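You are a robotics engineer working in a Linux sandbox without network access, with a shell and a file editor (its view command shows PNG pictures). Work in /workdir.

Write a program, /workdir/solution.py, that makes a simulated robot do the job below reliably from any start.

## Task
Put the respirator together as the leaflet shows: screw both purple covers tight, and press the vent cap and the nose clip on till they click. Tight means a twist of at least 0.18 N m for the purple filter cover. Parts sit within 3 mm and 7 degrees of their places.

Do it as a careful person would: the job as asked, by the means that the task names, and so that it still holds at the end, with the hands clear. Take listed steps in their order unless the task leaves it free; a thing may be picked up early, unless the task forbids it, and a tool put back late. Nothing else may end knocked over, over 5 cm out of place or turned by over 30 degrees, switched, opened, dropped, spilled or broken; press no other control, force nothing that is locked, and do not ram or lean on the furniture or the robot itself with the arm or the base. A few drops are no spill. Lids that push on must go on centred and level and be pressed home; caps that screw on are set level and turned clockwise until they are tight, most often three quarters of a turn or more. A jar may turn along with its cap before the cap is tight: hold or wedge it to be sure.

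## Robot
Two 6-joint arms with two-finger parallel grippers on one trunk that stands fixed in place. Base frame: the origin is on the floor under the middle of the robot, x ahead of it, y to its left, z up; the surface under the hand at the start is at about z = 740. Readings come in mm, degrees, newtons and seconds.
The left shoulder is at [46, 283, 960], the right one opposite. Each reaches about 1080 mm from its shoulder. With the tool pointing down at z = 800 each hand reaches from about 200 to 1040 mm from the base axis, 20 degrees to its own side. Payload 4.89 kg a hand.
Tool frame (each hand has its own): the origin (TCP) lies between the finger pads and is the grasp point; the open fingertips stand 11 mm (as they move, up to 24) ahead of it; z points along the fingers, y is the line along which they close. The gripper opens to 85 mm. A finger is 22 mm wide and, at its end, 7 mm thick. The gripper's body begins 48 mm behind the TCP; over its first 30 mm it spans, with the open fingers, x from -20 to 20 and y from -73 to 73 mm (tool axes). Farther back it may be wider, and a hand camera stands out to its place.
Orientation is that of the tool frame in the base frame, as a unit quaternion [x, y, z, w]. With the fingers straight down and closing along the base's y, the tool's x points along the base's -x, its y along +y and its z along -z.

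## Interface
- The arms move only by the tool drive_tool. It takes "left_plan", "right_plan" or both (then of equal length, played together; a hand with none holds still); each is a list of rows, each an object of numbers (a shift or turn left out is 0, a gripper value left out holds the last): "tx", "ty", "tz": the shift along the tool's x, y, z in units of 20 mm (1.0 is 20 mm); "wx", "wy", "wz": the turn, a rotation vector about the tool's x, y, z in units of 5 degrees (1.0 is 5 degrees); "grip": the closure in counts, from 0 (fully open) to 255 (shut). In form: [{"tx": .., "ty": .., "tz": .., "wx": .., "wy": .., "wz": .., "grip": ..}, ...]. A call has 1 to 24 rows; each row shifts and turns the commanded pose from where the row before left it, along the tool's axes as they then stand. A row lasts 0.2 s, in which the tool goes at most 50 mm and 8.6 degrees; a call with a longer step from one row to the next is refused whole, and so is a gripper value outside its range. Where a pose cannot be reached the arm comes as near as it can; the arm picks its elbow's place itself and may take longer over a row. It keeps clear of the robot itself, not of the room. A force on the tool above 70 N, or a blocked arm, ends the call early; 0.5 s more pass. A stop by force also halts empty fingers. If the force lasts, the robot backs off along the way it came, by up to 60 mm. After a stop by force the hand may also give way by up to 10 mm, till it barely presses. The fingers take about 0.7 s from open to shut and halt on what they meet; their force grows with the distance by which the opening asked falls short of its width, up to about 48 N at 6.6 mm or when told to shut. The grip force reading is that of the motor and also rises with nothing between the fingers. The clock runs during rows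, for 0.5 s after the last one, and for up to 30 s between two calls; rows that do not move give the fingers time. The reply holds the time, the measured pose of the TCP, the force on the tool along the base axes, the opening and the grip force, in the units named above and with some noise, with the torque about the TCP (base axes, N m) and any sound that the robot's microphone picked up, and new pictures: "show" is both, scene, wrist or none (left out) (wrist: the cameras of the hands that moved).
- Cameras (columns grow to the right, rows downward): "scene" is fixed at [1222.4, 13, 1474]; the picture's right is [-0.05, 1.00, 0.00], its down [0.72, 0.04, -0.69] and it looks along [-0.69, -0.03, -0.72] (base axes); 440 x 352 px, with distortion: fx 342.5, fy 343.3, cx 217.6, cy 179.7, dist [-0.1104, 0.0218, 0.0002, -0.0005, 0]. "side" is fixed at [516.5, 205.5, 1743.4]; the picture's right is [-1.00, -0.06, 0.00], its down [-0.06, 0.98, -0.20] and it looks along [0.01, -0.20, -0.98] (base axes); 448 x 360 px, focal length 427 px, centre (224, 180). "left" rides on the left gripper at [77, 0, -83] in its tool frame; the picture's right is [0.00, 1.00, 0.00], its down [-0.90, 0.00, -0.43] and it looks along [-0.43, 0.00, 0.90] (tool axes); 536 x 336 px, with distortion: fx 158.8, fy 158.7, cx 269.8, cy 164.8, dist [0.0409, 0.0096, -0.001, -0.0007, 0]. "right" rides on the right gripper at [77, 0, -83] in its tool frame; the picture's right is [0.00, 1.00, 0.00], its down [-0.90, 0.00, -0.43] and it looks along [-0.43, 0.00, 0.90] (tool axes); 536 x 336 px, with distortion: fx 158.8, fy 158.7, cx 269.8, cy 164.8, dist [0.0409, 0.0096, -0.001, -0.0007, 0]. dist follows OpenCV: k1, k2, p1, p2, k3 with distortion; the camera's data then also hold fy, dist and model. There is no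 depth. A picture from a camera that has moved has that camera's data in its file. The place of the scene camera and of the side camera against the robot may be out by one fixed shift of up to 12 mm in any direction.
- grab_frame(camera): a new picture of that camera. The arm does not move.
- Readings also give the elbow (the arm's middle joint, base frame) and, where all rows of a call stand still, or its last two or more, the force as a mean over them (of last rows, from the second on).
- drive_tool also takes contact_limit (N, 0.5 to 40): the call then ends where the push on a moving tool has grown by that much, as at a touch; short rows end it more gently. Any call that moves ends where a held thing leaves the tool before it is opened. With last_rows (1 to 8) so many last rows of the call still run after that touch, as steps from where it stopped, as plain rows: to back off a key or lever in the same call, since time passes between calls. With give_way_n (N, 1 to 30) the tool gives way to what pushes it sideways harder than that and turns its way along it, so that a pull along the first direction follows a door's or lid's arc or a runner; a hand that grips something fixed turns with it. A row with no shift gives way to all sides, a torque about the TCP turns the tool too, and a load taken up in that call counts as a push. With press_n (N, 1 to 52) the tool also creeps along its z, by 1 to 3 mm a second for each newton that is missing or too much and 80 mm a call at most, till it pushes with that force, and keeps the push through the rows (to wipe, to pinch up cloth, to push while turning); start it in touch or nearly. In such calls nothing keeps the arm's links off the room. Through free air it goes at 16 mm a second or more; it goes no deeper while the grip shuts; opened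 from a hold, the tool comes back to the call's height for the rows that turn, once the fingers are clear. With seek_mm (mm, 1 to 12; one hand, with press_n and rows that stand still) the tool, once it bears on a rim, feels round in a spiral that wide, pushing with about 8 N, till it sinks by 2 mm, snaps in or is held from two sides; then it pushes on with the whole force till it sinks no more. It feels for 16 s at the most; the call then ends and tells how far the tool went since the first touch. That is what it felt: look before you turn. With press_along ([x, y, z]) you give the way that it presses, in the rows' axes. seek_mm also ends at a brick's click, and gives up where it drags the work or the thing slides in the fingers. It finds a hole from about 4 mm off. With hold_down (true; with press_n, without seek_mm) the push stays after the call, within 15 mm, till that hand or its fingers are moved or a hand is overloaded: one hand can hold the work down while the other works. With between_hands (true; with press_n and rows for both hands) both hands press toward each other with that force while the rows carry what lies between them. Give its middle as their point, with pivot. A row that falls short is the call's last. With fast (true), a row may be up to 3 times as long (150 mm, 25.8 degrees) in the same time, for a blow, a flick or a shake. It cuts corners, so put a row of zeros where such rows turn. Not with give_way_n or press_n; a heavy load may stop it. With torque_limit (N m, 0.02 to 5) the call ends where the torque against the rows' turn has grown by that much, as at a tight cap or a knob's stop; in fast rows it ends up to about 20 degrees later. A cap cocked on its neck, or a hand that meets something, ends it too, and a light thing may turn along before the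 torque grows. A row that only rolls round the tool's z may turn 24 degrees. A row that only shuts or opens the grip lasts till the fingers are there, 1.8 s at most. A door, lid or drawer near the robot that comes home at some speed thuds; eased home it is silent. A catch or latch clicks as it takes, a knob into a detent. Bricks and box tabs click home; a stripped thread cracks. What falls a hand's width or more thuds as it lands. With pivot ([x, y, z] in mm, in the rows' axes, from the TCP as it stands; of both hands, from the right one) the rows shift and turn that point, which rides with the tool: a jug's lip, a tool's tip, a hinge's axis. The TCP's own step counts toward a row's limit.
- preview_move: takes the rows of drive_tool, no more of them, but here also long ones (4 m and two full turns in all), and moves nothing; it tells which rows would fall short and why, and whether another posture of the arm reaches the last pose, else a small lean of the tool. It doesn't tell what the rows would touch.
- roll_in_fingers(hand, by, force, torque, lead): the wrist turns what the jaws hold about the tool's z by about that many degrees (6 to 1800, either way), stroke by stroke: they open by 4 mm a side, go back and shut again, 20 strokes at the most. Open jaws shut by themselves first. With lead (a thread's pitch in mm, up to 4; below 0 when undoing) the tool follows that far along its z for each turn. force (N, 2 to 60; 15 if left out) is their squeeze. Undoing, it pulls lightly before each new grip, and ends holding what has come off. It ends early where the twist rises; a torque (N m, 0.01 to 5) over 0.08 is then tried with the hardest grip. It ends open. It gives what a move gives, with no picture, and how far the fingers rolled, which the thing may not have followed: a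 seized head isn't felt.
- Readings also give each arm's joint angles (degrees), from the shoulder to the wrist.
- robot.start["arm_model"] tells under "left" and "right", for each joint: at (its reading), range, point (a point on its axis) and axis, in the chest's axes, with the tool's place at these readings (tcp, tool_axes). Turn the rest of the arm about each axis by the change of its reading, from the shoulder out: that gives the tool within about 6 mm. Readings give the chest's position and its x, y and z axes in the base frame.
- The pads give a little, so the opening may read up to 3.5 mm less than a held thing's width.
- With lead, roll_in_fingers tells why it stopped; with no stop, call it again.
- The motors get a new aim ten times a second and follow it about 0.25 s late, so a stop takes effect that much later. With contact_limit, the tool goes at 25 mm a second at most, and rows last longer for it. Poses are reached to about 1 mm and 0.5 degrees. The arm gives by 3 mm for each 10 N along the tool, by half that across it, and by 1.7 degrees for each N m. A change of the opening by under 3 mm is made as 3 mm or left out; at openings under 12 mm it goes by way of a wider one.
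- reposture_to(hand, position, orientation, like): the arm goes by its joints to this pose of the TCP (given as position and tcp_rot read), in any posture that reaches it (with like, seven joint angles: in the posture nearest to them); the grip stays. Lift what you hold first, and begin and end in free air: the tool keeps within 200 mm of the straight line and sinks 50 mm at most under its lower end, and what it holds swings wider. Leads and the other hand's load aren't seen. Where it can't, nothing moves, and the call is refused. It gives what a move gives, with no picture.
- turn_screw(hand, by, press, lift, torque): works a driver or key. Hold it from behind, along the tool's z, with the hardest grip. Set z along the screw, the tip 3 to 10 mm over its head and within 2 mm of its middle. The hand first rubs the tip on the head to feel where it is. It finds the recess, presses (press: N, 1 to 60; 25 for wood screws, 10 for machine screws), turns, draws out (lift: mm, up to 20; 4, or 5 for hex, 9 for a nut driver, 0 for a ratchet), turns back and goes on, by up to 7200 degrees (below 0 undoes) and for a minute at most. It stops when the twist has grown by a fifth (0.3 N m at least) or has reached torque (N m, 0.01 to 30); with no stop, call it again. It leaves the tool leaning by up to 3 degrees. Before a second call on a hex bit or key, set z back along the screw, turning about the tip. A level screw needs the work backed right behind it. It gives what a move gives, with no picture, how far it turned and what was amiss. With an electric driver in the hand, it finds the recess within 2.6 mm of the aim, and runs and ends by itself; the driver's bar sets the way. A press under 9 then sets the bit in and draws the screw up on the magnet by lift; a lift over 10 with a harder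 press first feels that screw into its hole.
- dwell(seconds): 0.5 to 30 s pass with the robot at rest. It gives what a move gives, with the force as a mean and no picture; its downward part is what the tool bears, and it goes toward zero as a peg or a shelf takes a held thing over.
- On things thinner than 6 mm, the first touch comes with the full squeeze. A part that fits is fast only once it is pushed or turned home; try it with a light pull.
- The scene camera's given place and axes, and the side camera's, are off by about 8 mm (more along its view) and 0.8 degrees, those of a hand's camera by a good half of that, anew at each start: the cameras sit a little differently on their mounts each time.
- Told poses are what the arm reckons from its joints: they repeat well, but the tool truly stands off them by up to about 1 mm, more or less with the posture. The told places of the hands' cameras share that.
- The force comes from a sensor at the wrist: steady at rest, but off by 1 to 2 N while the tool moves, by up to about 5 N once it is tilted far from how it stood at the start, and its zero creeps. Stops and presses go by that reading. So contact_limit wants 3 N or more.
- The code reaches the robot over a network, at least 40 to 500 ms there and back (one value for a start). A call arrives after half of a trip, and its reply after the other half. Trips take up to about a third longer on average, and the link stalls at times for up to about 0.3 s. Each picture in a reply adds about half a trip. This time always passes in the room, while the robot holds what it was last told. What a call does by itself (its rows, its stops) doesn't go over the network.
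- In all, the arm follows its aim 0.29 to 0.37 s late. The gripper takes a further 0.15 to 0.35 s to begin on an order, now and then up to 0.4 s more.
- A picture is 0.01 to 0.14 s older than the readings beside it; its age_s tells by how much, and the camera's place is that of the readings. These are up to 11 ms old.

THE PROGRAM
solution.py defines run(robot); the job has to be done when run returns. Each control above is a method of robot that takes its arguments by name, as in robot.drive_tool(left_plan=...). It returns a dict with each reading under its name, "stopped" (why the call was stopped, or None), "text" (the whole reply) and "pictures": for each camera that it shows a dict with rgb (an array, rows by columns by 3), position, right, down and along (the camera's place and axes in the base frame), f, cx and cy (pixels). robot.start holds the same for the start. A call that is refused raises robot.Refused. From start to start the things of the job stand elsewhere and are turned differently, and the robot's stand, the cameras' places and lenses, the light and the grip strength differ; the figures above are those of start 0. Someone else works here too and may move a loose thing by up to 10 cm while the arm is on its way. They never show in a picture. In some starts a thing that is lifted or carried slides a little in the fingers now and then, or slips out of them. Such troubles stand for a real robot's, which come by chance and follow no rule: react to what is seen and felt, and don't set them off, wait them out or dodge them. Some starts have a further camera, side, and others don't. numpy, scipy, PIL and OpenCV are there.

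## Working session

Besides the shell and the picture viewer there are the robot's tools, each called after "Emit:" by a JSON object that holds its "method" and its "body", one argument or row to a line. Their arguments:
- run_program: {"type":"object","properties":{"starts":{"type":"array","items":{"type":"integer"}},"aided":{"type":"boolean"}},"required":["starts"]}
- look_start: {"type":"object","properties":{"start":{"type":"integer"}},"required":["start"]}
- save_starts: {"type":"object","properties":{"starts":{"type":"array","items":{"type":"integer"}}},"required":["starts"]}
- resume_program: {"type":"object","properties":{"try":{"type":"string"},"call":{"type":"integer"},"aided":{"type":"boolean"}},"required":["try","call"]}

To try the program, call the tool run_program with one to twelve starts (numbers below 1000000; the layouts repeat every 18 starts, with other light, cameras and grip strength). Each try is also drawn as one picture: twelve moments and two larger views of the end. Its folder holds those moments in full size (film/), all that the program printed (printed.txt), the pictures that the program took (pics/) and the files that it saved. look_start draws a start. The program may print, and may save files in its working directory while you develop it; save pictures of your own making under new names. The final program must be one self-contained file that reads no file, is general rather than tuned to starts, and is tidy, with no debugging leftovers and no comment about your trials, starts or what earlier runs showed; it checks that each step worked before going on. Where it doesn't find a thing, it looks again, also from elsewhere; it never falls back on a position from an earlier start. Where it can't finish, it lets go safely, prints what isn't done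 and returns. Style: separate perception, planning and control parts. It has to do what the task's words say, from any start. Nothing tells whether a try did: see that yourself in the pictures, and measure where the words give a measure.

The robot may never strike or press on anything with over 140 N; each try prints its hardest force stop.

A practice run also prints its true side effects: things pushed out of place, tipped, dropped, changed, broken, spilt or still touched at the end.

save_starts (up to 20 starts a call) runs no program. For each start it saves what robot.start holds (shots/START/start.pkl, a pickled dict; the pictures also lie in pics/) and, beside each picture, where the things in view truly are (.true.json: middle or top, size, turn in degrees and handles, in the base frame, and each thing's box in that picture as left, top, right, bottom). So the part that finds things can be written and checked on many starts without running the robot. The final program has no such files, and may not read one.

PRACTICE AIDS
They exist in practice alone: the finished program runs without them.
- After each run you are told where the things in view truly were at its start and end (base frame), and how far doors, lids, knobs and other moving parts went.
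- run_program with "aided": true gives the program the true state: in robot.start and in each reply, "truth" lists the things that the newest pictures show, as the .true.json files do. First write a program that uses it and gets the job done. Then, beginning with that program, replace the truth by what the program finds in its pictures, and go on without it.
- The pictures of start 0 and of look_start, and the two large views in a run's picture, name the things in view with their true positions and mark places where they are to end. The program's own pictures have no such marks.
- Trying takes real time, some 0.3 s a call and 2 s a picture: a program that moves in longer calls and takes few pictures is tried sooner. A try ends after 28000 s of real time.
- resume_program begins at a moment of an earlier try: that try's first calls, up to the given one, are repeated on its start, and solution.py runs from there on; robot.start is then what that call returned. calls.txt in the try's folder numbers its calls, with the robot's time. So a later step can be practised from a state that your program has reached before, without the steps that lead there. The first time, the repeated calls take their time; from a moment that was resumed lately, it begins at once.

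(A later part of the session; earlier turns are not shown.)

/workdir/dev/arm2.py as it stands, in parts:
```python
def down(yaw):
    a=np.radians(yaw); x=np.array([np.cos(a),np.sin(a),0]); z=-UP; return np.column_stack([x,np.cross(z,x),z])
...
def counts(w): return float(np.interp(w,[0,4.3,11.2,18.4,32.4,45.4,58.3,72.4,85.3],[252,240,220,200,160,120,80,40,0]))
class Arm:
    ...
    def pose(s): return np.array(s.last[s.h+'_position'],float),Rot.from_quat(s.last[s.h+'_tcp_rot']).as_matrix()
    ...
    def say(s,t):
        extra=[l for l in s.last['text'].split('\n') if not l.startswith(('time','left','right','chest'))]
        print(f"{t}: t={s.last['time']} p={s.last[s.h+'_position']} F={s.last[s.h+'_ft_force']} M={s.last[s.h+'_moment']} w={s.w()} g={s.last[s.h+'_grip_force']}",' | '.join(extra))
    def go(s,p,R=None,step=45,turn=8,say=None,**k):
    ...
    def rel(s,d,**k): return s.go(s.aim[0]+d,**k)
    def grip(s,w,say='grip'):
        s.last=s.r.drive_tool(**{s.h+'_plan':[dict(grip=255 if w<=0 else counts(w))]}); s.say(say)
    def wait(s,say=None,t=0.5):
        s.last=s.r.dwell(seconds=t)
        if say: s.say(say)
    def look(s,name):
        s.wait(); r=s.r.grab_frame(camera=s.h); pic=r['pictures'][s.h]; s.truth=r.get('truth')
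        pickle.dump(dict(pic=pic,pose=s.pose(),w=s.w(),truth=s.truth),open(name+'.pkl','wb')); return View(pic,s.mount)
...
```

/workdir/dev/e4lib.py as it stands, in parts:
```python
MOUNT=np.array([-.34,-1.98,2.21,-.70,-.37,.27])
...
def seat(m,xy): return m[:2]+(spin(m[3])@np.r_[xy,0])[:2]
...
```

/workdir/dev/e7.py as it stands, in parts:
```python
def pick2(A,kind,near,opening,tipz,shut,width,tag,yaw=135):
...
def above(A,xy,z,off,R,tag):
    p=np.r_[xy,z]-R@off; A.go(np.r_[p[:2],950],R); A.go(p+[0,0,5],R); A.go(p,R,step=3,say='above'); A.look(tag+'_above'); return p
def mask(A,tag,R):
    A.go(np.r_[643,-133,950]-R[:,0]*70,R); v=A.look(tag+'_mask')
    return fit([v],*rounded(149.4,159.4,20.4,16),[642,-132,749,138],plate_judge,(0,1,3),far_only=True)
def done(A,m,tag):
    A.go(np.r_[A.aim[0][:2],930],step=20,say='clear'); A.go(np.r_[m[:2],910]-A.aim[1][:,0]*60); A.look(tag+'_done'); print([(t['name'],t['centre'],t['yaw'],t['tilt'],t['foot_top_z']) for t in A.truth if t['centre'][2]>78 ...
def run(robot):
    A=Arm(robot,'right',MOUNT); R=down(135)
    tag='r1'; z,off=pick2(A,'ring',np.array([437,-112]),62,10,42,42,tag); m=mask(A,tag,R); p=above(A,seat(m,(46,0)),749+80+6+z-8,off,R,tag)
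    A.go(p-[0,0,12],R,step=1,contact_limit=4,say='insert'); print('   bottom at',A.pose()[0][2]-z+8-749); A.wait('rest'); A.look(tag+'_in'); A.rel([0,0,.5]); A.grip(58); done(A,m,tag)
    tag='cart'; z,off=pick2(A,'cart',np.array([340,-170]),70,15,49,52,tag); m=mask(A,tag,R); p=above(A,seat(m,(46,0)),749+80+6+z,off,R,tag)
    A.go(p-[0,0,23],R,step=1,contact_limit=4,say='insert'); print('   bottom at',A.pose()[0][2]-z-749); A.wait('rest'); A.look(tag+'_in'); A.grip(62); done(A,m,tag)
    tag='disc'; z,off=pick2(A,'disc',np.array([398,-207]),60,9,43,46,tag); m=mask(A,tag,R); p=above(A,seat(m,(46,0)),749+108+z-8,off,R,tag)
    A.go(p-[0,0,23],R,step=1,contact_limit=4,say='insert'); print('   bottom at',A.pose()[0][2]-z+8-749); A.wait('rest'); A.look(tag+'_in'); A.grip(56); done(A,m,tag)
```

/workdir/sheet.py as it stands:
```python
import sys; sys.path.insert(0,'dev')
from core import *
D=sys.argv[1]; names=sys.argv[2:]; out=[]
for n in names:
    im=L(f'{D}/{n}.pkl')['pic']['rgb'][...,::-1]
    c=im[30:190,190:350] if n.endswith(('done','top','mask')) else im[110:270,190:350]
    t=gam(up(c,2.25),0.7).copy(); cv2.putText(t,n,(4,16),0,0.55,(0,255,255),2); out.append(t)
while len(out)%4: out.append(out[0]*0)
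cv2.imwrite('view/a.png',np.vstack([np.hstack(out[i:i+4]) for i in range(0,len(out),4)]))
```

Emit:
{"method": "resume_program", "body": {
  "try": "007_start0",
  "call": 249,
  "aided": true
}}

```text
start 0: the program ran to its end; ended at 451 s after 100 calls; force stops 0; side effects: none; picture: runs/009_start0/film.png
truly, at the start (base frame, mm): respirator mask middle [643.0, -133.0, 789.0], turned 138.0 degrees; blue valve disc middle [897.0, 109.0, 754.0], turned 109.0 degrees; blue valve disc middle [504.0, 35.0, 754.0], turned 28.0 degrees; blue valve disc middle [712.0, -4.0, 754.0], turned -107.0 degrees; orange sealing ring middle [649.0, 100.0, 759.0], turned -135.0 degrees; grey filter cartridge middle [806.0, 201.0, 762.0], turned -36.0 degrees; white filter disc middle [745.0, 139.0, 759.0], turned -135.0 degrees; orange sealing ring middle [437.0, -112.0, 759.0], turned -135.0 degrees; grey filter cartridge middle [340.0, -170.0, 762.0], turned 132.0 degrees; white filter disc middle [398.0, -207.0, 759.0], turned -135.0 degrees; purple filter cover middle [813.0, 6.0, 769.0], turned 67.0 degrees; purple filter cover middle [489.0, -278.0, 769.0], turned -147.0 degrees; silver vent cap middle [773.0, -73.0, 759.0], turned 140.0 degrees; yellow nose clip middle [426.0, -339.0, 755.0], turned 155.0 degrees; leaflet middle [770.0, -317.0, 873.0], turned -133.0 degrees; teal project board middle [610.0, -73.0, 748.0], turned -135.0 degrees
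truly, at the end (base frame, mm): respirator mask middle [644.0, -133.0, 789.0], turned 138.0 degrees; blue valve disc middle [897.0, 109.0, 754.0], turned 109.0 degrees; blue valve disc middle [609.0, -102.0, 822.0], turned 27.0 degrees; orange sealing ring middle [649.0, 100.0, 759.0], turned -135.0 degrees; grey filter cartridge middle [806.0, 201.0, 762.0], turned -36.0 degrees; white filter disc middle [745.0, 139.0, 759.0], turned -135.0 degrees; orange sealing ring middle [435.0, -113.0, 759.0], turned -135.0 degrees; grey filter cartridge middle [609.0, -102.0, 836.0], turned 132.0 degrees; white filter disc middle [609.0, -102.0, 850.0], turned -135.0 degrees; purple filter cover middle [813.0, 6.0, 769.0], turned 67.0 degrees; purple filter cover middle [489.0, -278.0, 769.0], turned -147.0 degrees; silver vent cap middle [678.0, -94.0, 824.0], turned 53.0 degrees; yellow nose clip middle [613.0, -167.0, 817.0], turned 138.0 degrees; leaflet middle [770.0, -317.0, 873.0], turned -133.0 degrees; teal project board middle [610.0, -73.0, 748.0], turned -135.0 degrees
=[608.1, -100.9, 860.3] F=[-0.3, -0.3, -2.1] M=[0.1, -0.12, -0.01] w=51.8 g=17.5 
grip: t=403.6 p=[608.4, -100.9, 861.4] F=[0.0, 0.0, 0.2] M=[-0.02, -0.01, 0.0] w=61.9 g=0.0 
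clear err [-0.3  0.2  0.2]: t=405.4 p=[608.0, -100.8, 930.2] F=[-0.5, 0.0, -0.5] M=[-0.01, -0.07, -0.03] w=61.9 g=0.0 
[('respirator mask', [644.0, -133.0, 789.0], 138.0, 0, [749.0, 829.0]), ('blue valve disc', [609.0, -102.0, 822.0], 27.0, 0, [817.0, 828.0]), ('grey filter cartridge', [609.0, -102.0, 838.0], 132.0, 0, [825.0, 851.0]), ('silver vent cap', [678.0, -94.0, 824.0], 53.0, 0, [813.0, 834.0]), ('yellow nose clip', [613.0, -167.0, 817.0], 138.0, 0, [811.0, 823.0])]
grip: t=413.5 p=[447.3, -256.9, 920.3] F=[0.0, 0.7, 0.1] M=[-0.07, -0.01, -0.03] w=59.0 g=0.1 
[398.0, -207.0, 759.0] -135.0
   fit [ 397.27 -206.42  749.   -135.  ] 74 of 72 0.34
at part err [-0.2  0.1  0.1]: t=420.4 p=[397.1, -206.3, 779.9] F=[0.0, 0.0, 0.3] M=[0.01, -0.02, -0.02] w=59.0 g=0.1 
grip: t=423.8 p=[397.1, -206.3, 780.0] F=[0.0, -0.2, 0.5] M=[0.02, -0.02, -0.02] w=46.1 g=17.3 
held: t=425.0 p=[397.1, -206.3, 780.0] F=[-0.2, 0.0, 0.7] M=[0.01, -0.05, -0.02] w=46.1 g=16.7 
lifted err [-0.7  0.   0.4]: t=428.8 p=[396.6, -206.4, 950.4] F=[-0.5, 0.5, -0.5] M=[-0.08, -0.09, -0.04] w=46.1 g=17.1 
   fit [ 642.28 -131.76  749.    137.88] 134 of 196 0.09
above err [-0.3  0.3 -0.1]: t=436.9 p=[607.7, -100.5, 879.9] F=[-0.9, -0.3, 0.3] M=[0.04, -0.13, -0.02] w=46.1 g=16.8 
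insert err [ 0.3  0.3 13.9]: t=441.9 p=[608.3, -100.5, 870.9] F=[-0.2, 0.2, 0.2] M=[-0.04, -0.04, -0.02] w=46.1 g=16.3 stopped in row 13 (right hand): the force on the tool changed by as much as was asked; the commanded pose now lies on the row's line, as far along as the tool got
   bottom at 98.89999999999998
rest: t=443.2 p=[608.3, -100.6, 871.2] F=[-0.2, -0.1, 0.0] M=[-0.01, -0.03, -0.03] w=46.1 g=16.7 
grip: t=446.3 p=[608.3, -100.6, 871.2] F=[-0.4, -0.1, 0.1] M=[0.0, -0.07, -0.03] w=55.4 g=0.1 
clear err [-0.3  0.1  0. ]: t=447.8 p=[607.7, -100.6, 930.0] F=[-0.3, -0.1, -0.5] M=[0.01, -0.05, -0.04] w=55.4 g=0.0 
[('respirator mask', [644.0, -133.0, 789.0], 138.0, 0, [749.0, 829.0]), ('blue valve disc', [609.0, -102.0, 822.0], 27.0, 0, [817.0, 828.0]), ('grey filter cartridge', [609.0, -102.0, 836.0], 132.0, 0, [823.0, 850.0]), ('white filter disc', [609.0, -102.0, 850.0], -135.0, 0, [847.0, 853.0]), ('silver vent cap', [678.0, -94.0, 824.0], 53.0, 0, [813.0, 834.0]), ('yellow nose clip', [613.0, -167.0, 817.0], 138.0, 0, [811.0, 823.0])]
```

```bash
cd /workdir; cat runs/009_start0/printed.txt | cut -c1-330 | head -40; python3 sheet.py runs/009_start0 r1_open r1_shut r1_above r1_done cart_shut cart_above cart_in cart_done disc_shut disc_above disc_in disc_done
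```

```text
grip: t=325.2 p=[486.0, -162.1, 920.1] F=[-0.6, 0.8, 0.2] M=[-0.11, -0.08, -0.01] w=63.4 g=0.0 
[436.0, -113.0, 759.0] -135.0
   fit [ 434.37 -111.92  749.   -135.  ] 74 of 72 0.1
at part err [-0.1  0.   0. ]: t=332.4 p=[434.3, -111.9, 781.3] F=[-0.5, 0.2, 0.5] M=[-0.04, -0.08, 0.0] w=63.4 g=0.0 
grip: t=335.7 p=[434.3, -111.5, 784.0] F=[-1.0, -0.4, 7.1] M=[-0.07, 0.08, -0.03] w=42.1 g=0.7 
held: t=337.0 p=[434.3, -111.5, 784.0] F=[-1.1, -0.2, 7.2] M=[-0.1, 0.06, -0.01] w=42.1 g=0.2 
lifted err [-0.2  0.1 -0.2]: t=340.7 p=[434.2, -111.8, 949.8] F=[-0.4, 0.4, 0.1] M=[-0.06, -0.07, -0.02] w=42.1 g=0.1 
   fit [ 642.43 -131.85  749.    137.89] 135 of 196 0.07
above err [ 0.   0.4 -0.3]: t=348.5 p=[608.1, -100.4, 861.7] F=[-0.5, 0.3, 0.6] M=[-0.05, -0.07, 0.0] w=42.1 g=0.0 
insert err [-0.1  0.4  0.7]: t=354.6 p=[608.0, -100.4, 850.7] F=[-0.2, 0.1, 1.0] M=[-0.02, -0.04, -0.01] w=42.1 g=0.3 stopped in row 12 (right hand): the force on the tool changed by as much as was asked; the commanded pose now lies on the row's line, as far along as the tool got
   bottom at 74.70000000000005
rest: t=355.8 p=[608.0, -101.4, 851.0] F=[-0.6, 0.5, 0.1] M=[-0.07, -0.07, -0.03] w=42.1 g=0.1 
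grip: t=361.0 p=[608.0, -101.3, 852.1] F=[-0.7, 0.1, 0.1] M=[-0.02, -0.12, -0.02] w=58.0 g=0.1 
clear err [-0.9 -0.5  0.9]: t=362.8 p=[607.1, -101.4, 930.9] F=[-0.6, -0.1, -0.2] M=[0.01, -0.09, -0.03] w=58.0 g=0.1 
[('respirator mask', [644.0, -133.0, 789.0], 138.0, 0, [749.0, 829.0]), ('blue valve disc', [609.0, -102.0, 822.0], 27.0, 0, [817.0, 828.0]), ('silver vent cap', [678.0, -94.0, 824.0], 53.0, 0, [813.0, 834.0]), ('yellow nose clip', [613.0, -167.0, 817.0], 138.0, 0, [811.0, 823.0])]
grip: t=371.0 p=[389.2, -220.0, 920.1] F=[-0.1, 0.1, 0.3] M=[0.0, -0.02, -0.02] w=69.8 g=0.1 
[340.0, -170.0, 762.0] 132.0
   fit [ 339.16 -169.99  749.    132.  ] 74 of 72 0.21
at part err [-0.2 -0.  -0.3]: t=377.8 p=[339.0, -170.0, 784.3] F=[0.0, 0.2, 0.5] M=[-0.04, -0.02, 0.0] w=69.8 g=0.0 
grip: t=381.2 p=[339.2, -169.9, 784.5] F=[-0.2, -0.1, 0.1] M=[0.02, -0.07, 0.01] w=51.8 g=17.4 
held: t=382.4 p=[339.3, -169.9, 784.5] F=[-0.3, -0.2, 1.4] M=[-0.03, 0.06, -0.01] w=51.8 g=17.9 
lifted err [-0.1 -0.1  0. ]: t=386.1 p=[339.1, -170.1, 950.0] F=[-0.8, 0.3, -1.3] M=[-0.04, -0.12, -0.03] w=51.8 g=17.8 
   fit [ 642.45 -131.87  749.    137.87] 136 of 196 0.07
above err [-0.2 -0.  -0.2]: t=394.5 p=[608.1, -101.0, 870.3] F=[0.3, 0.0, 0.2] M=[0.0, 0.02, -0.01] w=51.8 g=18.2 
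insert err [-0.2  0.1 12.8]: t=399.3 p=[608.1, -100.9, 860.3] F=[0.1, 0.3, -0.8] M=[0.03, -0.17, 0.04] w=51.8 g=17.3 stopped in row 13 (right hand): the force on the tool changed by as much as was asked; the commanded pose now lies on the row's line, as far along as the tool got
   bottom at 75.79999999999995
rest: t=400.5 p=[608.1, -100.9, 860.3] F=[-0.3, -0.3, -2.1] M=[0.1, -0.12, -0.01] w=51.8 g=17.5 
grip: t=403.6 p=[608.4, -100.9, 861.4] F=[0.0, 0.0, 0.2] M=[-0.02, -0.01, 0.0] w=61.9 g=0.0 
clear err [-0.3  0.2  0.2]: t=405.4 p=[608.0, -100.8, 930.2] F=[-0.5, 0.0, -0.5] M=[-0.01, -0.07, -0.03] w=61.9 g=0.0 
[('respirator mask', [644.0, -133.0, 789.0], 138.0, 0, [749.0, 829.0]), ('blue valve disc', [609.0, -102.0, 822.0], 27.0, 0, [817.0, 828.0]), ('grey filter cartridge', [609.0, -102.0, 838.0], 132.0, 0, [825.0, 851.0]), ('silver vent cap', [678.0, -94.0, 824.0], 53.0, 0, [813.0, 834.0]), ('yellow nose clip', [613.0, -167.0, 817.0
grip: t=413.5 p=[447.3, -256.9, 920.3] F=[0.0, 0.7, 0.1] M=[-0.07, -0.01, -0.03] w=59.0 g=0.1 
[398.0, -207.0, 759.0] -135.0
   fit [ 397.27 -206.42  749.   -135.  ] 74 of 72 0.34
at part err [-0.2  0.1  0.1]: t=420.4 p=[397.1, -206.3, 779.9] F=[0.0, 0.0, 0.3] M=[0.01, -0.02, -0.02] w=59.0 g=0.1 
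grip: t=423.8 p=[397.1, -206.3, 780.0] F=[0.0, -0.2, 0.5] M=[0.02, -0.02, -0.02] w=46.1 g=17.3 
held: t=425.0 p=[397.1, -206.3, 780.0] F=[-0.2, 0.0, 0.7] M=[0.01, -0.05, -0.02] w=46.1 g=16.7 
lifted err [-0.7  0.   0.4]: t=428.8 p=[396.6, -206.4, 950.4] F=[-0.5, 0.5, -0.5] M=[-0.08, -0.09, -0.04] w=46.1 g=17.1 
   fit [ 642.28 -131.76  749.    137.88] 134 of 196 0.09
above err [-0.3  0.3 -0.1]: t=436.9 p=[607.7, -100.5, 879.9] F=[-0.9, -0.3, 0.3] M=[0.04, -0.13, -0.02] w=46.1 g=16.8 
insert err [ 0.3  0.3 13.9]: t=441.9 p=[608.3, -100.5, 870.9] F=[-0.2, 0.2, 0.2] M=[-0.04, -0.04, -0.02] w=46.1 g=16.3 stopped in row 13 (right hand): the force on the tool changed by as much as was asked; the commanded pose now lies on the row's line, as far along as the tool got
```

View /workdir/view/a.png

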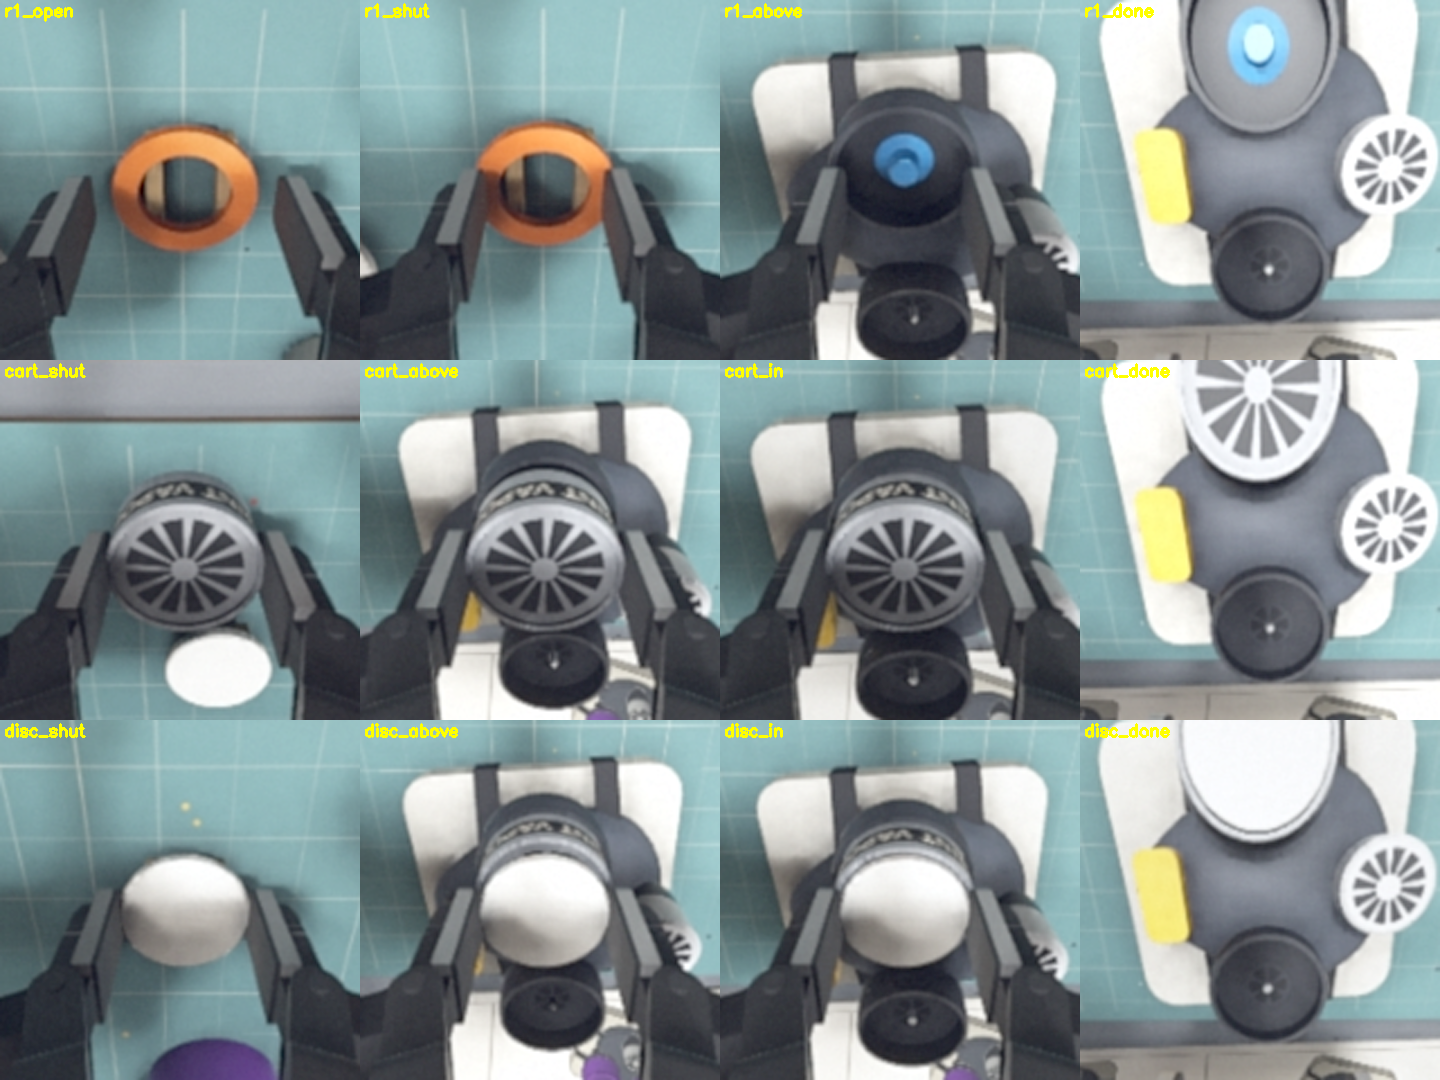

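```bash
cd /workdir; python3 - <<'E'
s=open('dev/e7.py').read()
i=s.index('def run(robot)')
open('dev/e7lib.py','w').write(s[:i])
open('dev/e8.py','w').write('''def run(robot):
    A=Arm(robot,'right',MOUNT); R=down(135)
    tag='r1'; z,off=pick2(A,'ring',np.array([437,-112]),62,6.5,43,43,tag); m=mask(A,tag,R); p=above(A,seat(m,(46,0)),749+80+6+z-8,off,R,tag)
    A.go(p-[0,0,12],R,step=1,contact_limit=4,say='insert'); print('   bottom at',A.pose()[0][2]-z+8-749); A.wait('rest'); A.look(tag+'_in'); A.rel([0,0,.5]); A.grip(58); A.look(tag+'_free'); done(A,m,tag)
    tag='cart'; z,off=pick2(A,'cart',np.array([340,-170]),70,15,49,52,tag); m=mask(A,tag,R); p=above(A,seat(m,(46,0)),749+80+6+z,off,R,tag)
    A.go(p-[0,0,23],R,step=1,contact_limit=4,say='insert'); print('   bottom at',A.pose()[0][2]-z-749); A.wait('rest'); A.look(tag+'_in')
    for i in range(5): A.rel([0,0,-1.5],say='push'); print('   bottom at',A.pose()[0][2]-z-749)
    A.rel([0,0,5]); A.grip(62); done(A,m,tag)
    tag='disc'; z,off=pick2(A,'disc',np.array([398,-207]),60,9,43,46,tag); m=mask(A,tag,R); p=above(A,seat(m,(46,0)),749+108+z-8,off,R,tag)
    A.go(p-[0,0,23],R,step=1,contact_limit=4,say='insert'); print('   bottom at',A.pose()[0][2]-z+8-749); A.wait('rest'); A.look(tag+'_in'); A.grip(56); done(A,m,tag)
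    tag='cover'; z,off=pick2(A,'cover',np.array([489,-278]),85,14,62,66,tag); m=mask(A,tag,R); p=above(A,seat(m,(46,0)),749+112+z,off,R,tag)
    A.go(p-[0,0,26],R,step=2,contact_limit=4,say='insert'); A.rel([0,0,-20],step=1,contact_limit=4,say='insert'); print('   bottom at',A.pose()[0][2]-z-749); A.wait('rest'); A.look(tag+'_in'); print(z,[(t['name'],t['centre'],t['yaw'],t['tilt'],t['foot_top_z']) for t in A.truth if t['centre'][2]>780 and t['name']!='leaflet'])
    print(A.last['text'])
''')
E
cat dev/core.py dev/arm2.py dev/e4lib.py dev/e7lib.py dev/e8.py > solution.py
```

```text
(no output)
```

Emit:
{"method": "resume_program", "body": {
  "try": "007_start0",
  "call": 249,
  "aided": true
}}

```text
start 0: the program ran to its end; ended at 495 s after 137 calls; force stops 0; side effects: resp cover1 is still touched; picture: runs/010_start0/film.png
truly, at the start (base frame, mm): respirator mask middle [643.0, -133.0, 789.0], turned 138.0 degrees; blue valve disc middle [897.0, 109.0, 754.0], turned 109.0 degrees; blue valve disc middle [504.0, 35.0, 754.0], turned 28.0 degrees; blue valve disc middle [712.0, -4.0, 754.0], turned -107.0 degrees; orange sealing ring middle [649.0, 100.0, 759.0], turned -135.0 degrees; grey filter cartridge middle [806.0, 201.0, 762.0], turned -36.0 degrees; white filter disc middle [745.0, 139.0, 759.0], turned -135.0 degrees; orange sealing ring middle [437.0, -112.0, 759.0], turned -135.0 degrees; grey filter cartridge middle [340.0, -170.0, 762.0], turned 132.0 degrees; white filter disc middle [398.0, -207.0, 759.0], turned -135.0 degrees; purple filter cover middle [813.0, 6.0, 769.0], turned 67.0 degrees; purple filter cover middle [489.0, -278.0, 769.0], turned -147.0 degrees; silver vent cap middle [773.0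, -73.0, 759.0], turned 140.0 degrees; yellow nose clip middle [426.0, -339.0, 755.0], turned 155.0 degrees; leaflet middle [770.0, -317.0, 873.0], turned -133.0 degrees; teal project board middle [610.0, -73.0, 748.0], turned -135.0 degrees
truly, at the end (base frame, mm): respirator mask middle [643.0, -132.0, 789.0], turned 138.0 degrees; blue valve disc middle [897.0, 109.0, 754.0], turned 109.0 degrees; blue valve disc middle [609.0, -102.0, 822.0], turned 27.0 degrees; orange sealing ring middle [649.0, 100.0, 759.0], turned -135.0 degrees; grey filter cartridge middle [806.0, 201.0, 762.0], turned -36.0 degrees; white filter disc middle [745.0, 139.0, 759.0], turned -135.0 degrees; orange sealing ring middle [608.0, -102.0, 819.0], turned -135.0 degrees; grey filter cartridge middle [609.0, -101.0, 835.0], turned 132.0 degrees; white filter disc middle [609.0, -102.0, 848.0], turned -135.0 degrees; purple filter cover middle [813.0, 6.0, 769.0], turned 67.0 degrees; purple filter cover middle [609.0, -102.0, 849.0], turned -147.0 degrees; silver vent cap middle [678.0, -94.0, 824.0], turned 53.0 degrees; yellow nose clip middle [612.0, -167.0, 817.0], turned 138.0 degrees; teal project board middle [610.0, -73.0, 748.0], turned -135.0 degrees; leaflet middle [770.0, -317.0, 873.0], turned -133.0 degrees
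art err [-0.1 -0.5  0.4]: t=468.4 p=[490.3, -277.3, 780.7] F=[0.0, 0.2, 0.4] M=[-0.03, -0.03, -0.01] w=85.0 g=0.0 
grip: t=472.2 p=[490.2, -276.1, 780.8] F=[-1.2, 0.2, 4.8] M=[0.06, -0.02, -0.01] w=64.8 g=18.7 
held: t=473.4 p=[490.2, -276.1, 780.7] F=[0.7, 0.6, 3.0] M=[-0.13, -0.06, 0.0] w=64.8 g=18.1 
lifted err [-0.1  0.1  0. ]: t=477.1 p=[490.3, -276.7, 950.0] F=[-0.4, 0.4, -0.3] M=[-0.06, -0.05, -0.04] w=64.8 g=18.4 
   fit [ 642.66 -131.87  749.    137.87] 133 of 196 0.07
above err [ 0.1 -0.5 -0.6]: t=484.8 p=[608.2, -101.1, 892.1] F=[-0.2, 0.3, -0.2] M=[-0.05, -0.04, -0.01] w=64.8 g=18.1 
insert err [ 0.1 -0.3 -0.4]: t=490.0 p=[608.2, -100.9, 866.3] F=[-0.4, 0.5, 0.1] M=[-0.05, -0.09, -0.03] w=64.8 g=17.9 
insert err [-0.  -0.4 13.8]: t=492.2 p=[608.1, -101.1, 860.4] F=[-0.5, 0.0, 0.5] M=[0.0, -0.03, -0.01] w=64.8 g=18.4 stopped in row 7 (right hand): the force on the tool changed by as much as was asked; the commanded pose now lies on the row's line, as far along as the tool got
   bottom at 79.69999999999993
rest: t=493.5 p=[608.1, -101.1, 860.4] F=[-0.3, 0.0, 0.4] M=[0.02, -0.04, -0.01] w=64.8 g=18.0 
31.700000000000045 [('respirator mask', [643.0, -132.0, 789.0], 138.0, 0, [749.0, 829.0]), ('blue valve disc', [609.0, -102.0, 822.0], 27.0, 0, [817.0, 828.0]), ('orange sealing ring', [608.0, -102.0, 819.0], -135.0, 0, [817.0, 822.0]), ('grey filter cartridge', [609.0, -101.0, 835.0], 132.0, 0, [822.0, 848.0]), ('white filter disc', [609.0, -102.0, 848.0], -135.0, 0, [846.0, 851.0]), ('purple filter cover', [609.0, -102.0, 849.0], -147.0, 0, [829.0, 870.0]), ('silver vent cap', [678.0, -94.0, 824.0], 53.0, 0, [813.0, 834.0]), ('yellow nose clip', [612.0, -167.0, 817.0], 138.0, 0, [811.0, 823.0])]
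time: 494.7
left_position: [399.9, 549.8, 1150.6]
left_tcp_rot: [0.0, 1.0, 0.0, 0.0]
left_ft_force: [0.3, -0.2, 0.5]
left_mean force: [0.36, -0.14, 0.17]
left_moment: [0.02, 0.05, 0.01]
left_gripper_width: 85.3
left_grip_force: 0.1
left_joint angles: [-42.5, -21.0, 0.0, 105.7, 84.7, 90.0, -42.5]
left_elbow: [-46.9, 312.1, 1357.0]
right_position: [608.1, -101.1, 860.4]
right_tcp_rot: [0.383, 0.924, 0.0, 0.0]
right_ft_force: [-0.3, 0.3, 0.5]
right_mean force: [-0.23, 0.18, 0.38]
right_moment: [-0.02, -0.05, -0.01]
right_gripper_width: 64.8
right_grip_force: 17.8
right_joint angles: [18.0, 28.5, 0.0, 97.5, 126.0, 90.0, 63.0]
right_elbow: [250.9, -350.9, 1333.0]
chest position: [0.1, -0.1, 959.9]
chest axes: [[1.0, 0.0, 0.0], [0.0, 1.0, 0.0], [0.0, 0.0, 1.0]]
```

```bash
cd /workdir; cat runs/010_start0/printed.txt | cut -c1-520 | grep -v "^clear\|^lifted"; python3 sheet.py runs/010_start0 r1_shut r1_in r1_free r1_done cart_in cart_done disc_in disc_done cover_open cover_shut cover_above cover_in
```

```text
grip: t=325.2 p=[486.0, -161.9, 920.4] F=[-0.6, 0.8, 0.0] M=[-0.1, -0.09, -0.01] w=63.4 g=0.0 
[436.0, -113.0, 759.0] -135.0
   fit [ 434.62 -112.27  749.   -135.  ] 74 of 72 0.1
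at part err [ 0.3 -0.1 -0.1]: t=332.2 p=[434.9, -112.4, 777.6] F=[-0.2, 0.1, 0.5] M=[-0.03, -0.03, 0.0] w=63.4 g=0.0 
grip: t=335.4 p=[434.7, -112.4, 777.8] F=[-0.5, 0.3, 0.8] M=[-0.05, -0.03, 0.01] w=43.6 g=1.9 
held: t=336.6 p=[434.7, -112.4, 777.8] F=[-0.8, 0.2, 0.6] M=[-0.04, -0.07, 0.0] w=43.6 g=1.3 
   fit [ 642.5  -131.78  749.    137.89] 136 of 196 0.06
above err [ 0.4 -0.4  0.3]: t=348.3 p=[608.9, -101.4, 856.1] F=[-0.5, 0.2, 0.5] M=[-0.02, -0.08, 0.01] w=43.6 g=1.1 
insert err [-0.6 -0.4  7. ]: t=352.4 p=[607.9, -101.4, 850.8] F=[0.0, 0.6, 1.2] M=[-0.04, -0.01, -0.02] w=43.2 g=0.1 stopped in row 9 (right hand): the force on the tool changed by as much as was asked; the commanded pose now lies on the row's line, as far along as the tool got
   bottom at 81.0
rest: t=353.7 p=[608.0, -101.4, 850.8] F=[-0.5, 0.1, 1.1] M=[-0.02, -0.07, -0.02] w=43.2 g=0.0 
grip: t=357.9 p=[608.0, -101.4, 850.8] F=[-0.1, 0.2, 0.3] M=[-0.03, -0.04, -0.02] w=58.0 g=0.1 
[('respirator mask', [644.0, -133.0, 789.0], 138.0, 0, [749.0, 829.0]), ('blue valve disc', [609.0, -102.0, 822.0], 27.0, 0, [817.0, 828.0]), ('orange sealing ring', [609.0, -102.0, 819.0], -135.0, 0, [817.0, 822.0]), ('silver vent cap', [678.0, -94.0, 824.0], 53.0, 0, [813.0, 834.0]), ('yellow nose clip', [613.0, -167.0, 817.0], 138.0, 0, [811.0, 823.0])]
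grip: t=369.4 p=[389.3, -219.7, 919.0] F=[0.2, 0.1, 0.2] M=[-0.01, 0.01, 0.0] w=69.8 g=0.0 
[340.0, -170.0, 762.0] 132.0
   fit [ 339.55 -170.05  749.    132.  ] 74 of 72 0.28
at part err [ 0.1  0.3 -0.7]: t=376.1 p=[339.6, -169.7, 783.9] F=[-0.8, 0.1, 0.3] M=[0.0, -0.11, 0.0] w=69.8 g=0.0 
grip: t=379.2 p=[339.6, -169.7, 784.3] F=[-0.7, 0.3, 0.3] M=[0.01, -0.1, 0.0] w=51.8 g=17.0 
held: t=380.5 p=[339.6, -169.7, 784.3] F=[-0.6, 0.2, 0.2] M=[0.01, -0.08, 0.0] w=51.8 g=17.7 
   fit [ 642.53 -131.82  749.    137.91] 136 of 196 0.08
above err [0.1 0.2 0.3]: t=392.5 p=[608.4, -100.7, 870.6] F=[-0.1, 0.0, -0.2] M=[-0.01, -0.01, -0.02] w=51.8 g=18.2 
insert err [ 0.3  0.2 13.5]: t=397.3 p=[608.6, -100.7, 860.8] F=[0.6, 0.3, 0.3] M=[-0.03, 0.03, -0.02] w=51.8 g=17.4 stopped in row 13 (right hand): the force on the tool changed by as much as was asked; the commanded pose now lies on the row's line, as far along as the tool got
   bottom at 76.5
rest: t=398.5 p=[608.6, -100.7, 860.8] F=[-0.1, 0.1, -0.1] M=[0.02, -0.02, -0.03] w=51.8 g=17.1 
push err [0.3 0.2 1.5]: t=401.3 p=[608.6, -100.7, 860.8] F=[-0.3, -0.2, 2.8] M=[0.0, -0.01, 0.0] w=51.8 g=17.3 
   bottom at 76.5
push err [0.3 0.1 0.6]: t=402.5 p=[608.9, -100.6, 859.9] F=[-0.6, -0.4, 3.9] M=[0.01, -0.03, -0.02] w=51.8 g=17.6 
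   bottom at 75.60000000000002
push err [0.4 0.3 1.2]: t=403.6 p=[609.0, -100.4, 859.0] F=[-0.9, -0.5, 6.1] M=[0.0, -0.01, 0.0] w=51.8 g=17.7 
   bottom at 74.70000000000005
push err [0.7 0.  2. ]: t=404.7 p=[609.3, -100.7, 858.3] F=[-1.5, -1.2, 7.2] M=[0.03, -0.02, -0.01] w=51.8 g=17.4 
   bottom at 74.0
push err [ 0.4 -0.1  2.4]: t=405.9 p=[609.0, -100.8, 857.2] F=[0.5, -0.5, 7.6] M=[-0.03, -0.02, -0.01] w=51.8 g=17.7 
   bottom at 72.90000000000009
grip: t=408.6 p=[608.6, -100.6, 858.6] F=[-0.5, 0.3, 0.0] M=[-0.06, -0.08, -0.03] w=61.9 g=0.0 
[('respirator mask', [644.0, -133.0, 789.0], 138.0, 0, [749.0, 829.0]), ('blue valve disc', [609.0, -102.0, 822.0], 27.0, 0, [817.0, 828.0]), ('orange sealing ring', [609.0, -102.0, 819.0], -135.0, 0, [817.0, 822.0]), ('grey filter cartridge', [610.0, -102.0, 835.0], 132.0, 0, [822.0, 848.0]), ('silver vent cap', [678.0, -94.0, 824.0], 53.0, 0, [813.0, 834.0]), ('yellow nose clip', [613.0, -167.0, 817.0], 138.0, 0, [811.0, 823.0])]
grip: t=418.6 p=[447.8, -255.9, 920.1] F=[0.1, 0.3, -0.1] M=[-0.05, 0.0, -0.01] w=59.0 g=0.1 
[398.0, -207.0, 759.0] -135.0
   fit [ 397.43 -206.43  749.   -135.  ] 74 of 72 0.3
at part err [0.4 0.1 0.1]: t=425.4 p=[397.8, -206.3, 779.9] F=[-0.6, 0.0, 0.4] M=[0.0, -0.09, 0.0] w=59.0 g=0.0 
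grip: t=428.7 p=[397.7, -206.3, 779.9] F=[-0.5, 0.0, 0.4] M=[-0.01, -0.07, 0.0] w=46.1 g=17.9 
held: t=430.0 p=[397.6, -206.3, 779.9] F=[-0.6, 0.2, 0.7] M=[-0.03, -0.08, 0.0] w=46.1 g=18.7 
   fit [ 642.65 -131.91  749.    137.89] 134 of 196 0.07
above err [ 0.3 -0.3 -0.1]: t=442.0 p=[608.8, -101.4, 879.8] F=[-0.4, 0.3, 0.4] M=[-0.03, -0.06, -0.01] w=46.1 g=18.6 
insert err [ 0.8 -0.4 12.5]: t=447.2 p=[609.3, -101.5, 869.4] F=[-0.4, 0.2, 1.2] M=[-0.03, -0.11, 0.0] w=46.1 g=18.4 stopped in row 14 (right hand): the force on the tool changed by as much as was asked; the commanded pose now lies on the row's line, as far along as the tool got
   bottom at 97.5
rest: t=448.5 p=[609.2, -101.5, 869.4] F=[-0.3, 0.1, 0.8] M=[-0.01, -0.06, 0.0] w=46.1 g=17.9 
grip: t=451.6 p=[609.2, -101.5, 869.5] F=[-0.4, 0.0, 0.5] M=[-0.01, -0.07, 0.0] w=55.4 g=0.1 
[('respirator mask', [644.0, -133.0, 789.0], 138.0, 0, [749.0, 829.0]), ('blue valve disc', [609.0, -102.0, 822.0], 27.0, 0, [817.0, 828.0]), ('orange sealing ring', [609.0, -102.0, 819.0], -135.0, 0, [817.0, 822.0]), ('grey filter cartridge', [610.0, -102.0, 835.0], 132.0, 0, [822.0, 848.0]), ('white filter disc', [610.0, -102.0, 848.0], -135.0, 0, [846.0, 851.0]), ('silver vent cap', [678.0, -94.0, 824.0], 53.0, 0, [813.0, 834.0]), ('yellow nose clip', [613.0, -167.0, 817.0], 138.0, 0, [811.0, 823.0])]
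grip: t=461.4 p=[538.8, -327.5, 920.0] F=[-0.1, 0.3, -0.1] M=[-0.04, -0.01, -0.02] w=85.0 g=0.1 
[489.0, -278.0, 769.0] -147.0
   fit [ 490.37 -276.79  749.   -147.  ] 58 of 72 0.38
at part err [-0.1 -0.5  0.4]: t=468.4 p=[490.3, -277.3, 780.7] F=[0.0, 0.2, 0.4] M=[-0.03, -0.03, -0.01] w=85.0 g=0.0 
grip: t=472.2 p=[490.2, -276.1, 780.8] F=[-1.2, 0.2, 4.8] M=[0.06, -0.02, -0.01] w=64.8 g=18.7 
held: t=473.4 p=[490.2, -276.1, 780.7] F=[0.7, 0.6, 3.0] M=[-0.13, -0.06, 0.0] w=64.8 g=18.1 
   fit [ 642.66 -131.87  749.    137.87] 133 of 196 0.07
above err [ 0.1 -0.5 -0.6]: t=484.8 p=[608.2, -101.1, 892.1] F=[-0.2, 0.3, -0.2] M=[-0.05, -0.04, -0.01] w=64.8 g=18.1 
insert err [ 0.1 -0.3 -0.4]: t=490.0 p=[608.2, -100.9, 866.3] F=[-0.4, 0.5, 0.1] M=[-0.05, -0.09, -0.03] w=64.8 g=17.9 
insert err [-0.  -0.4 13.8]: t=492.2 p=[608.1, -101.1, 860.4] F=[-0.5, 0.0, 0.5] M=[0.0, -0.03, -0.01] w=64.8 g=18.4 stopped in row 7 (right hand): the force on the tool changed by as much as was asked; the commanded pose now lies on the row's line, as far along as the tool got
   bottom at 79.69999999999993
rest: t=493.5 p=[608.1, -101.1, 860.4] F=[-0.3, 0.0, 0.4] M=[0.02, -0.04, -0.01] w=64.8 g=18.0 
31.700000000000045 [('respirator mask', [643.0, -132.0, 789.0], 138.0, 0, [749.0, 829.0]), ('blue valve disc', [609.0, -102.0, 822.0], 27.0, 0, [817.0, 828.0]), ('orange sealing ring', [608.0, -102.0, 819.0], -135.0, 0, [817.0, 822.0]), ('grey filter cartridge', [609.0, -101.0, 835.0], 132.0, 0, [822.0, 848.0]), ('white filter disc', [609.0, -102.0, 848.0], -135.0, 0, [846.0, 851.0]), ('purple filter cover', [609.0, -102.0, 849.0], -147.0, 0, [829.0, 870.0]), ('silver vent cap', [678.0, -94.0, 824.0], 53.0, 0, [813
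time: 494.7
left_position: [399.9, 549.8, 1150.6]
left_tcp_rot: [0.0, 1.0, 0.0, 0.0]
left_ft_force: [0.3, -0.2, 0.5]
left_mean force: [0.36, -0.14, 0.17]
left_moment: [0.02, 0.05, 0.01]
left_gripper_width: 85.3
left_grip_force: 0.1
left_joint angles: [-42.5, -21.0, 0.0, 105.7, 84.7, 90.0, -42.5]
left_elbow: [-46.9, 312.1, 1357.0]
right_position: [608.1, -101.1, 860.4]
right_tcp_rot: [0.383, 0.924, 0.0, 0.0]
right_ft_force: [-0.3, 0.3, 0.5]
right_mean force: [-0.23, 0.18, 0.38]
right_moment: [-0.02, -0.05, -0.01]
right_gripper_width: 64.8
right_grip_force: 17.8
right_joint angles: [18.0, 28.5, 0.0, 97.5, 126.0, 90.0, 63.0]
right_elbow: [250.9, -350.9, 1333.0]
chest position: [0.1, -0.1, 959.9]
chest axes: [[1.0, 0.0, 0.0], [0.0, 1.0, 0.0], [0.0, 0.0, 1.0]]
```

View /workdir/view/a.png

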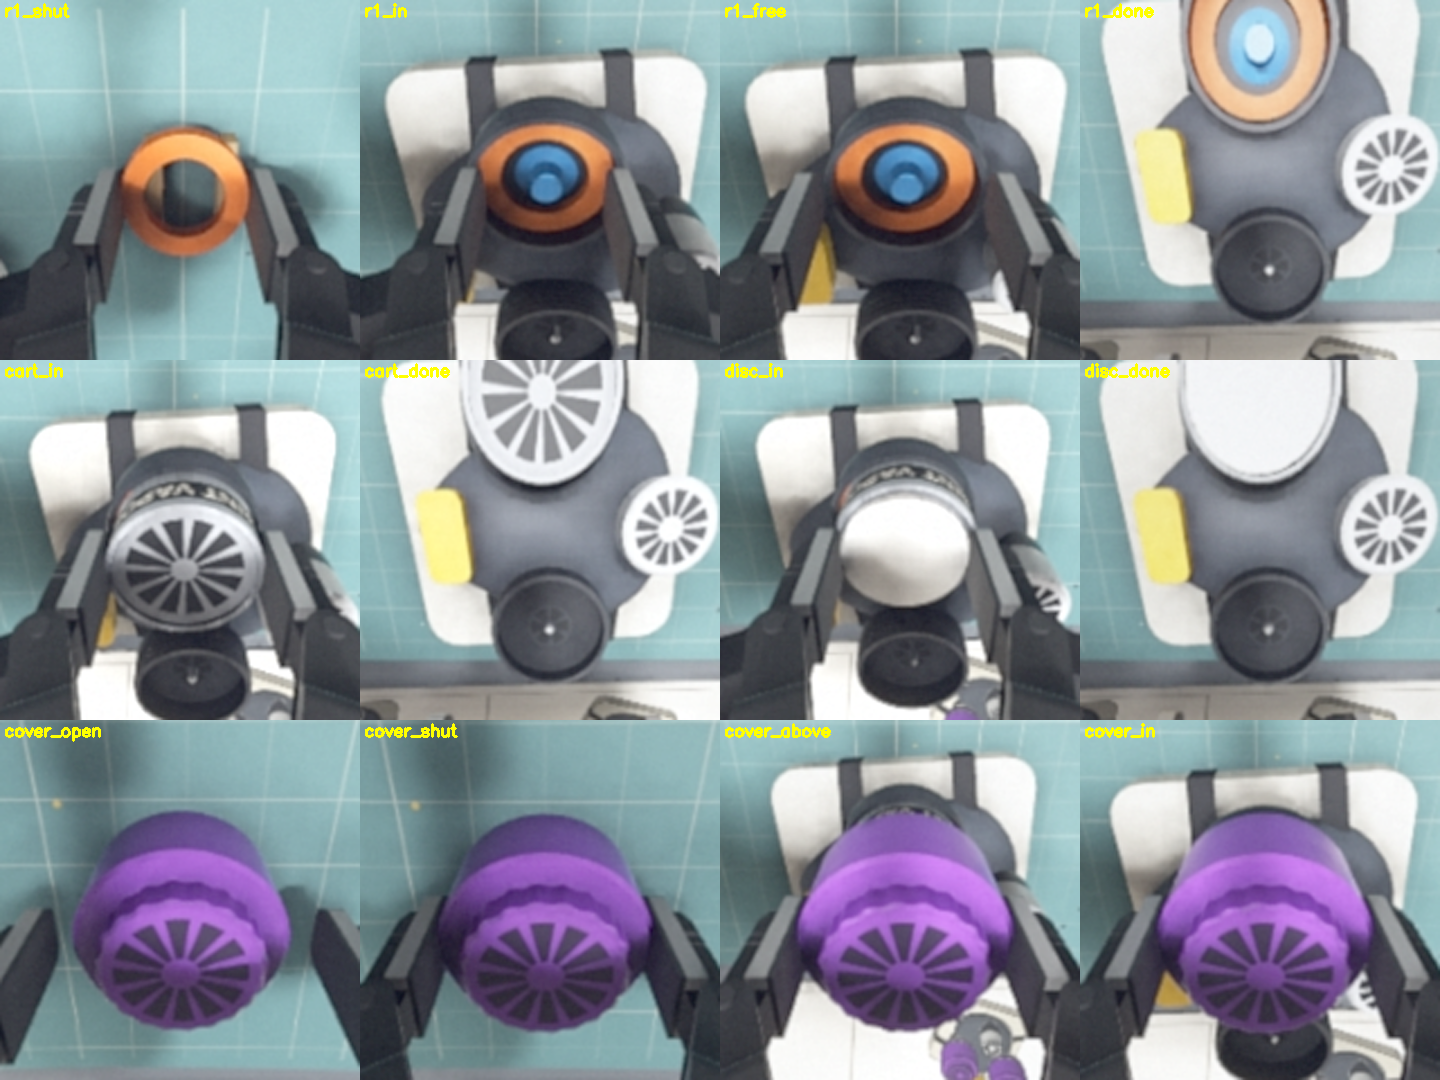

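```bash
cd /workdir; tail -1 runs/010_start0/calls.txt; cat > dev/e9.py <<'E'
def run(robot):
    A=Arm(robot,'right',MOUNT)
    def st(): print('    ',[(t['name'],t['centre'],t['yaw'],t['tilt'],t['foot_top_z']) for t in robot.grab_frame(camera='right')['truth'] if t['centre'][2]>780 and ('cover' in t['name'] or 'mask' in t['name'])])
    def call(say,rows,**k): A.last=robot.drive_tool(right_plan=rows,**k); A.say(say)
    for stroke in range(5):
        for i in range(2 if stroke==0 else 5):
            call('turn',[dict(wz=2)]*5+[{}],press_n=5,torque_limit=0.25); st()
            if A.last['stopped']: break
        if A.last['stopped']: break
        call('open',[dict(grip=counts(78))]); call('back',[dict(wz=-4)]*12+[dict(wz=-2)]); call('shut',[dict(grip=255)]); st()
    A.wait('rest'); A.look('end')
E
cat dev/core.py dev/arm2.py dev/e4lib.py dev/e7lib.py dev/e9.py > solution.py
```

```text
386 495.1 s grab_frame
```

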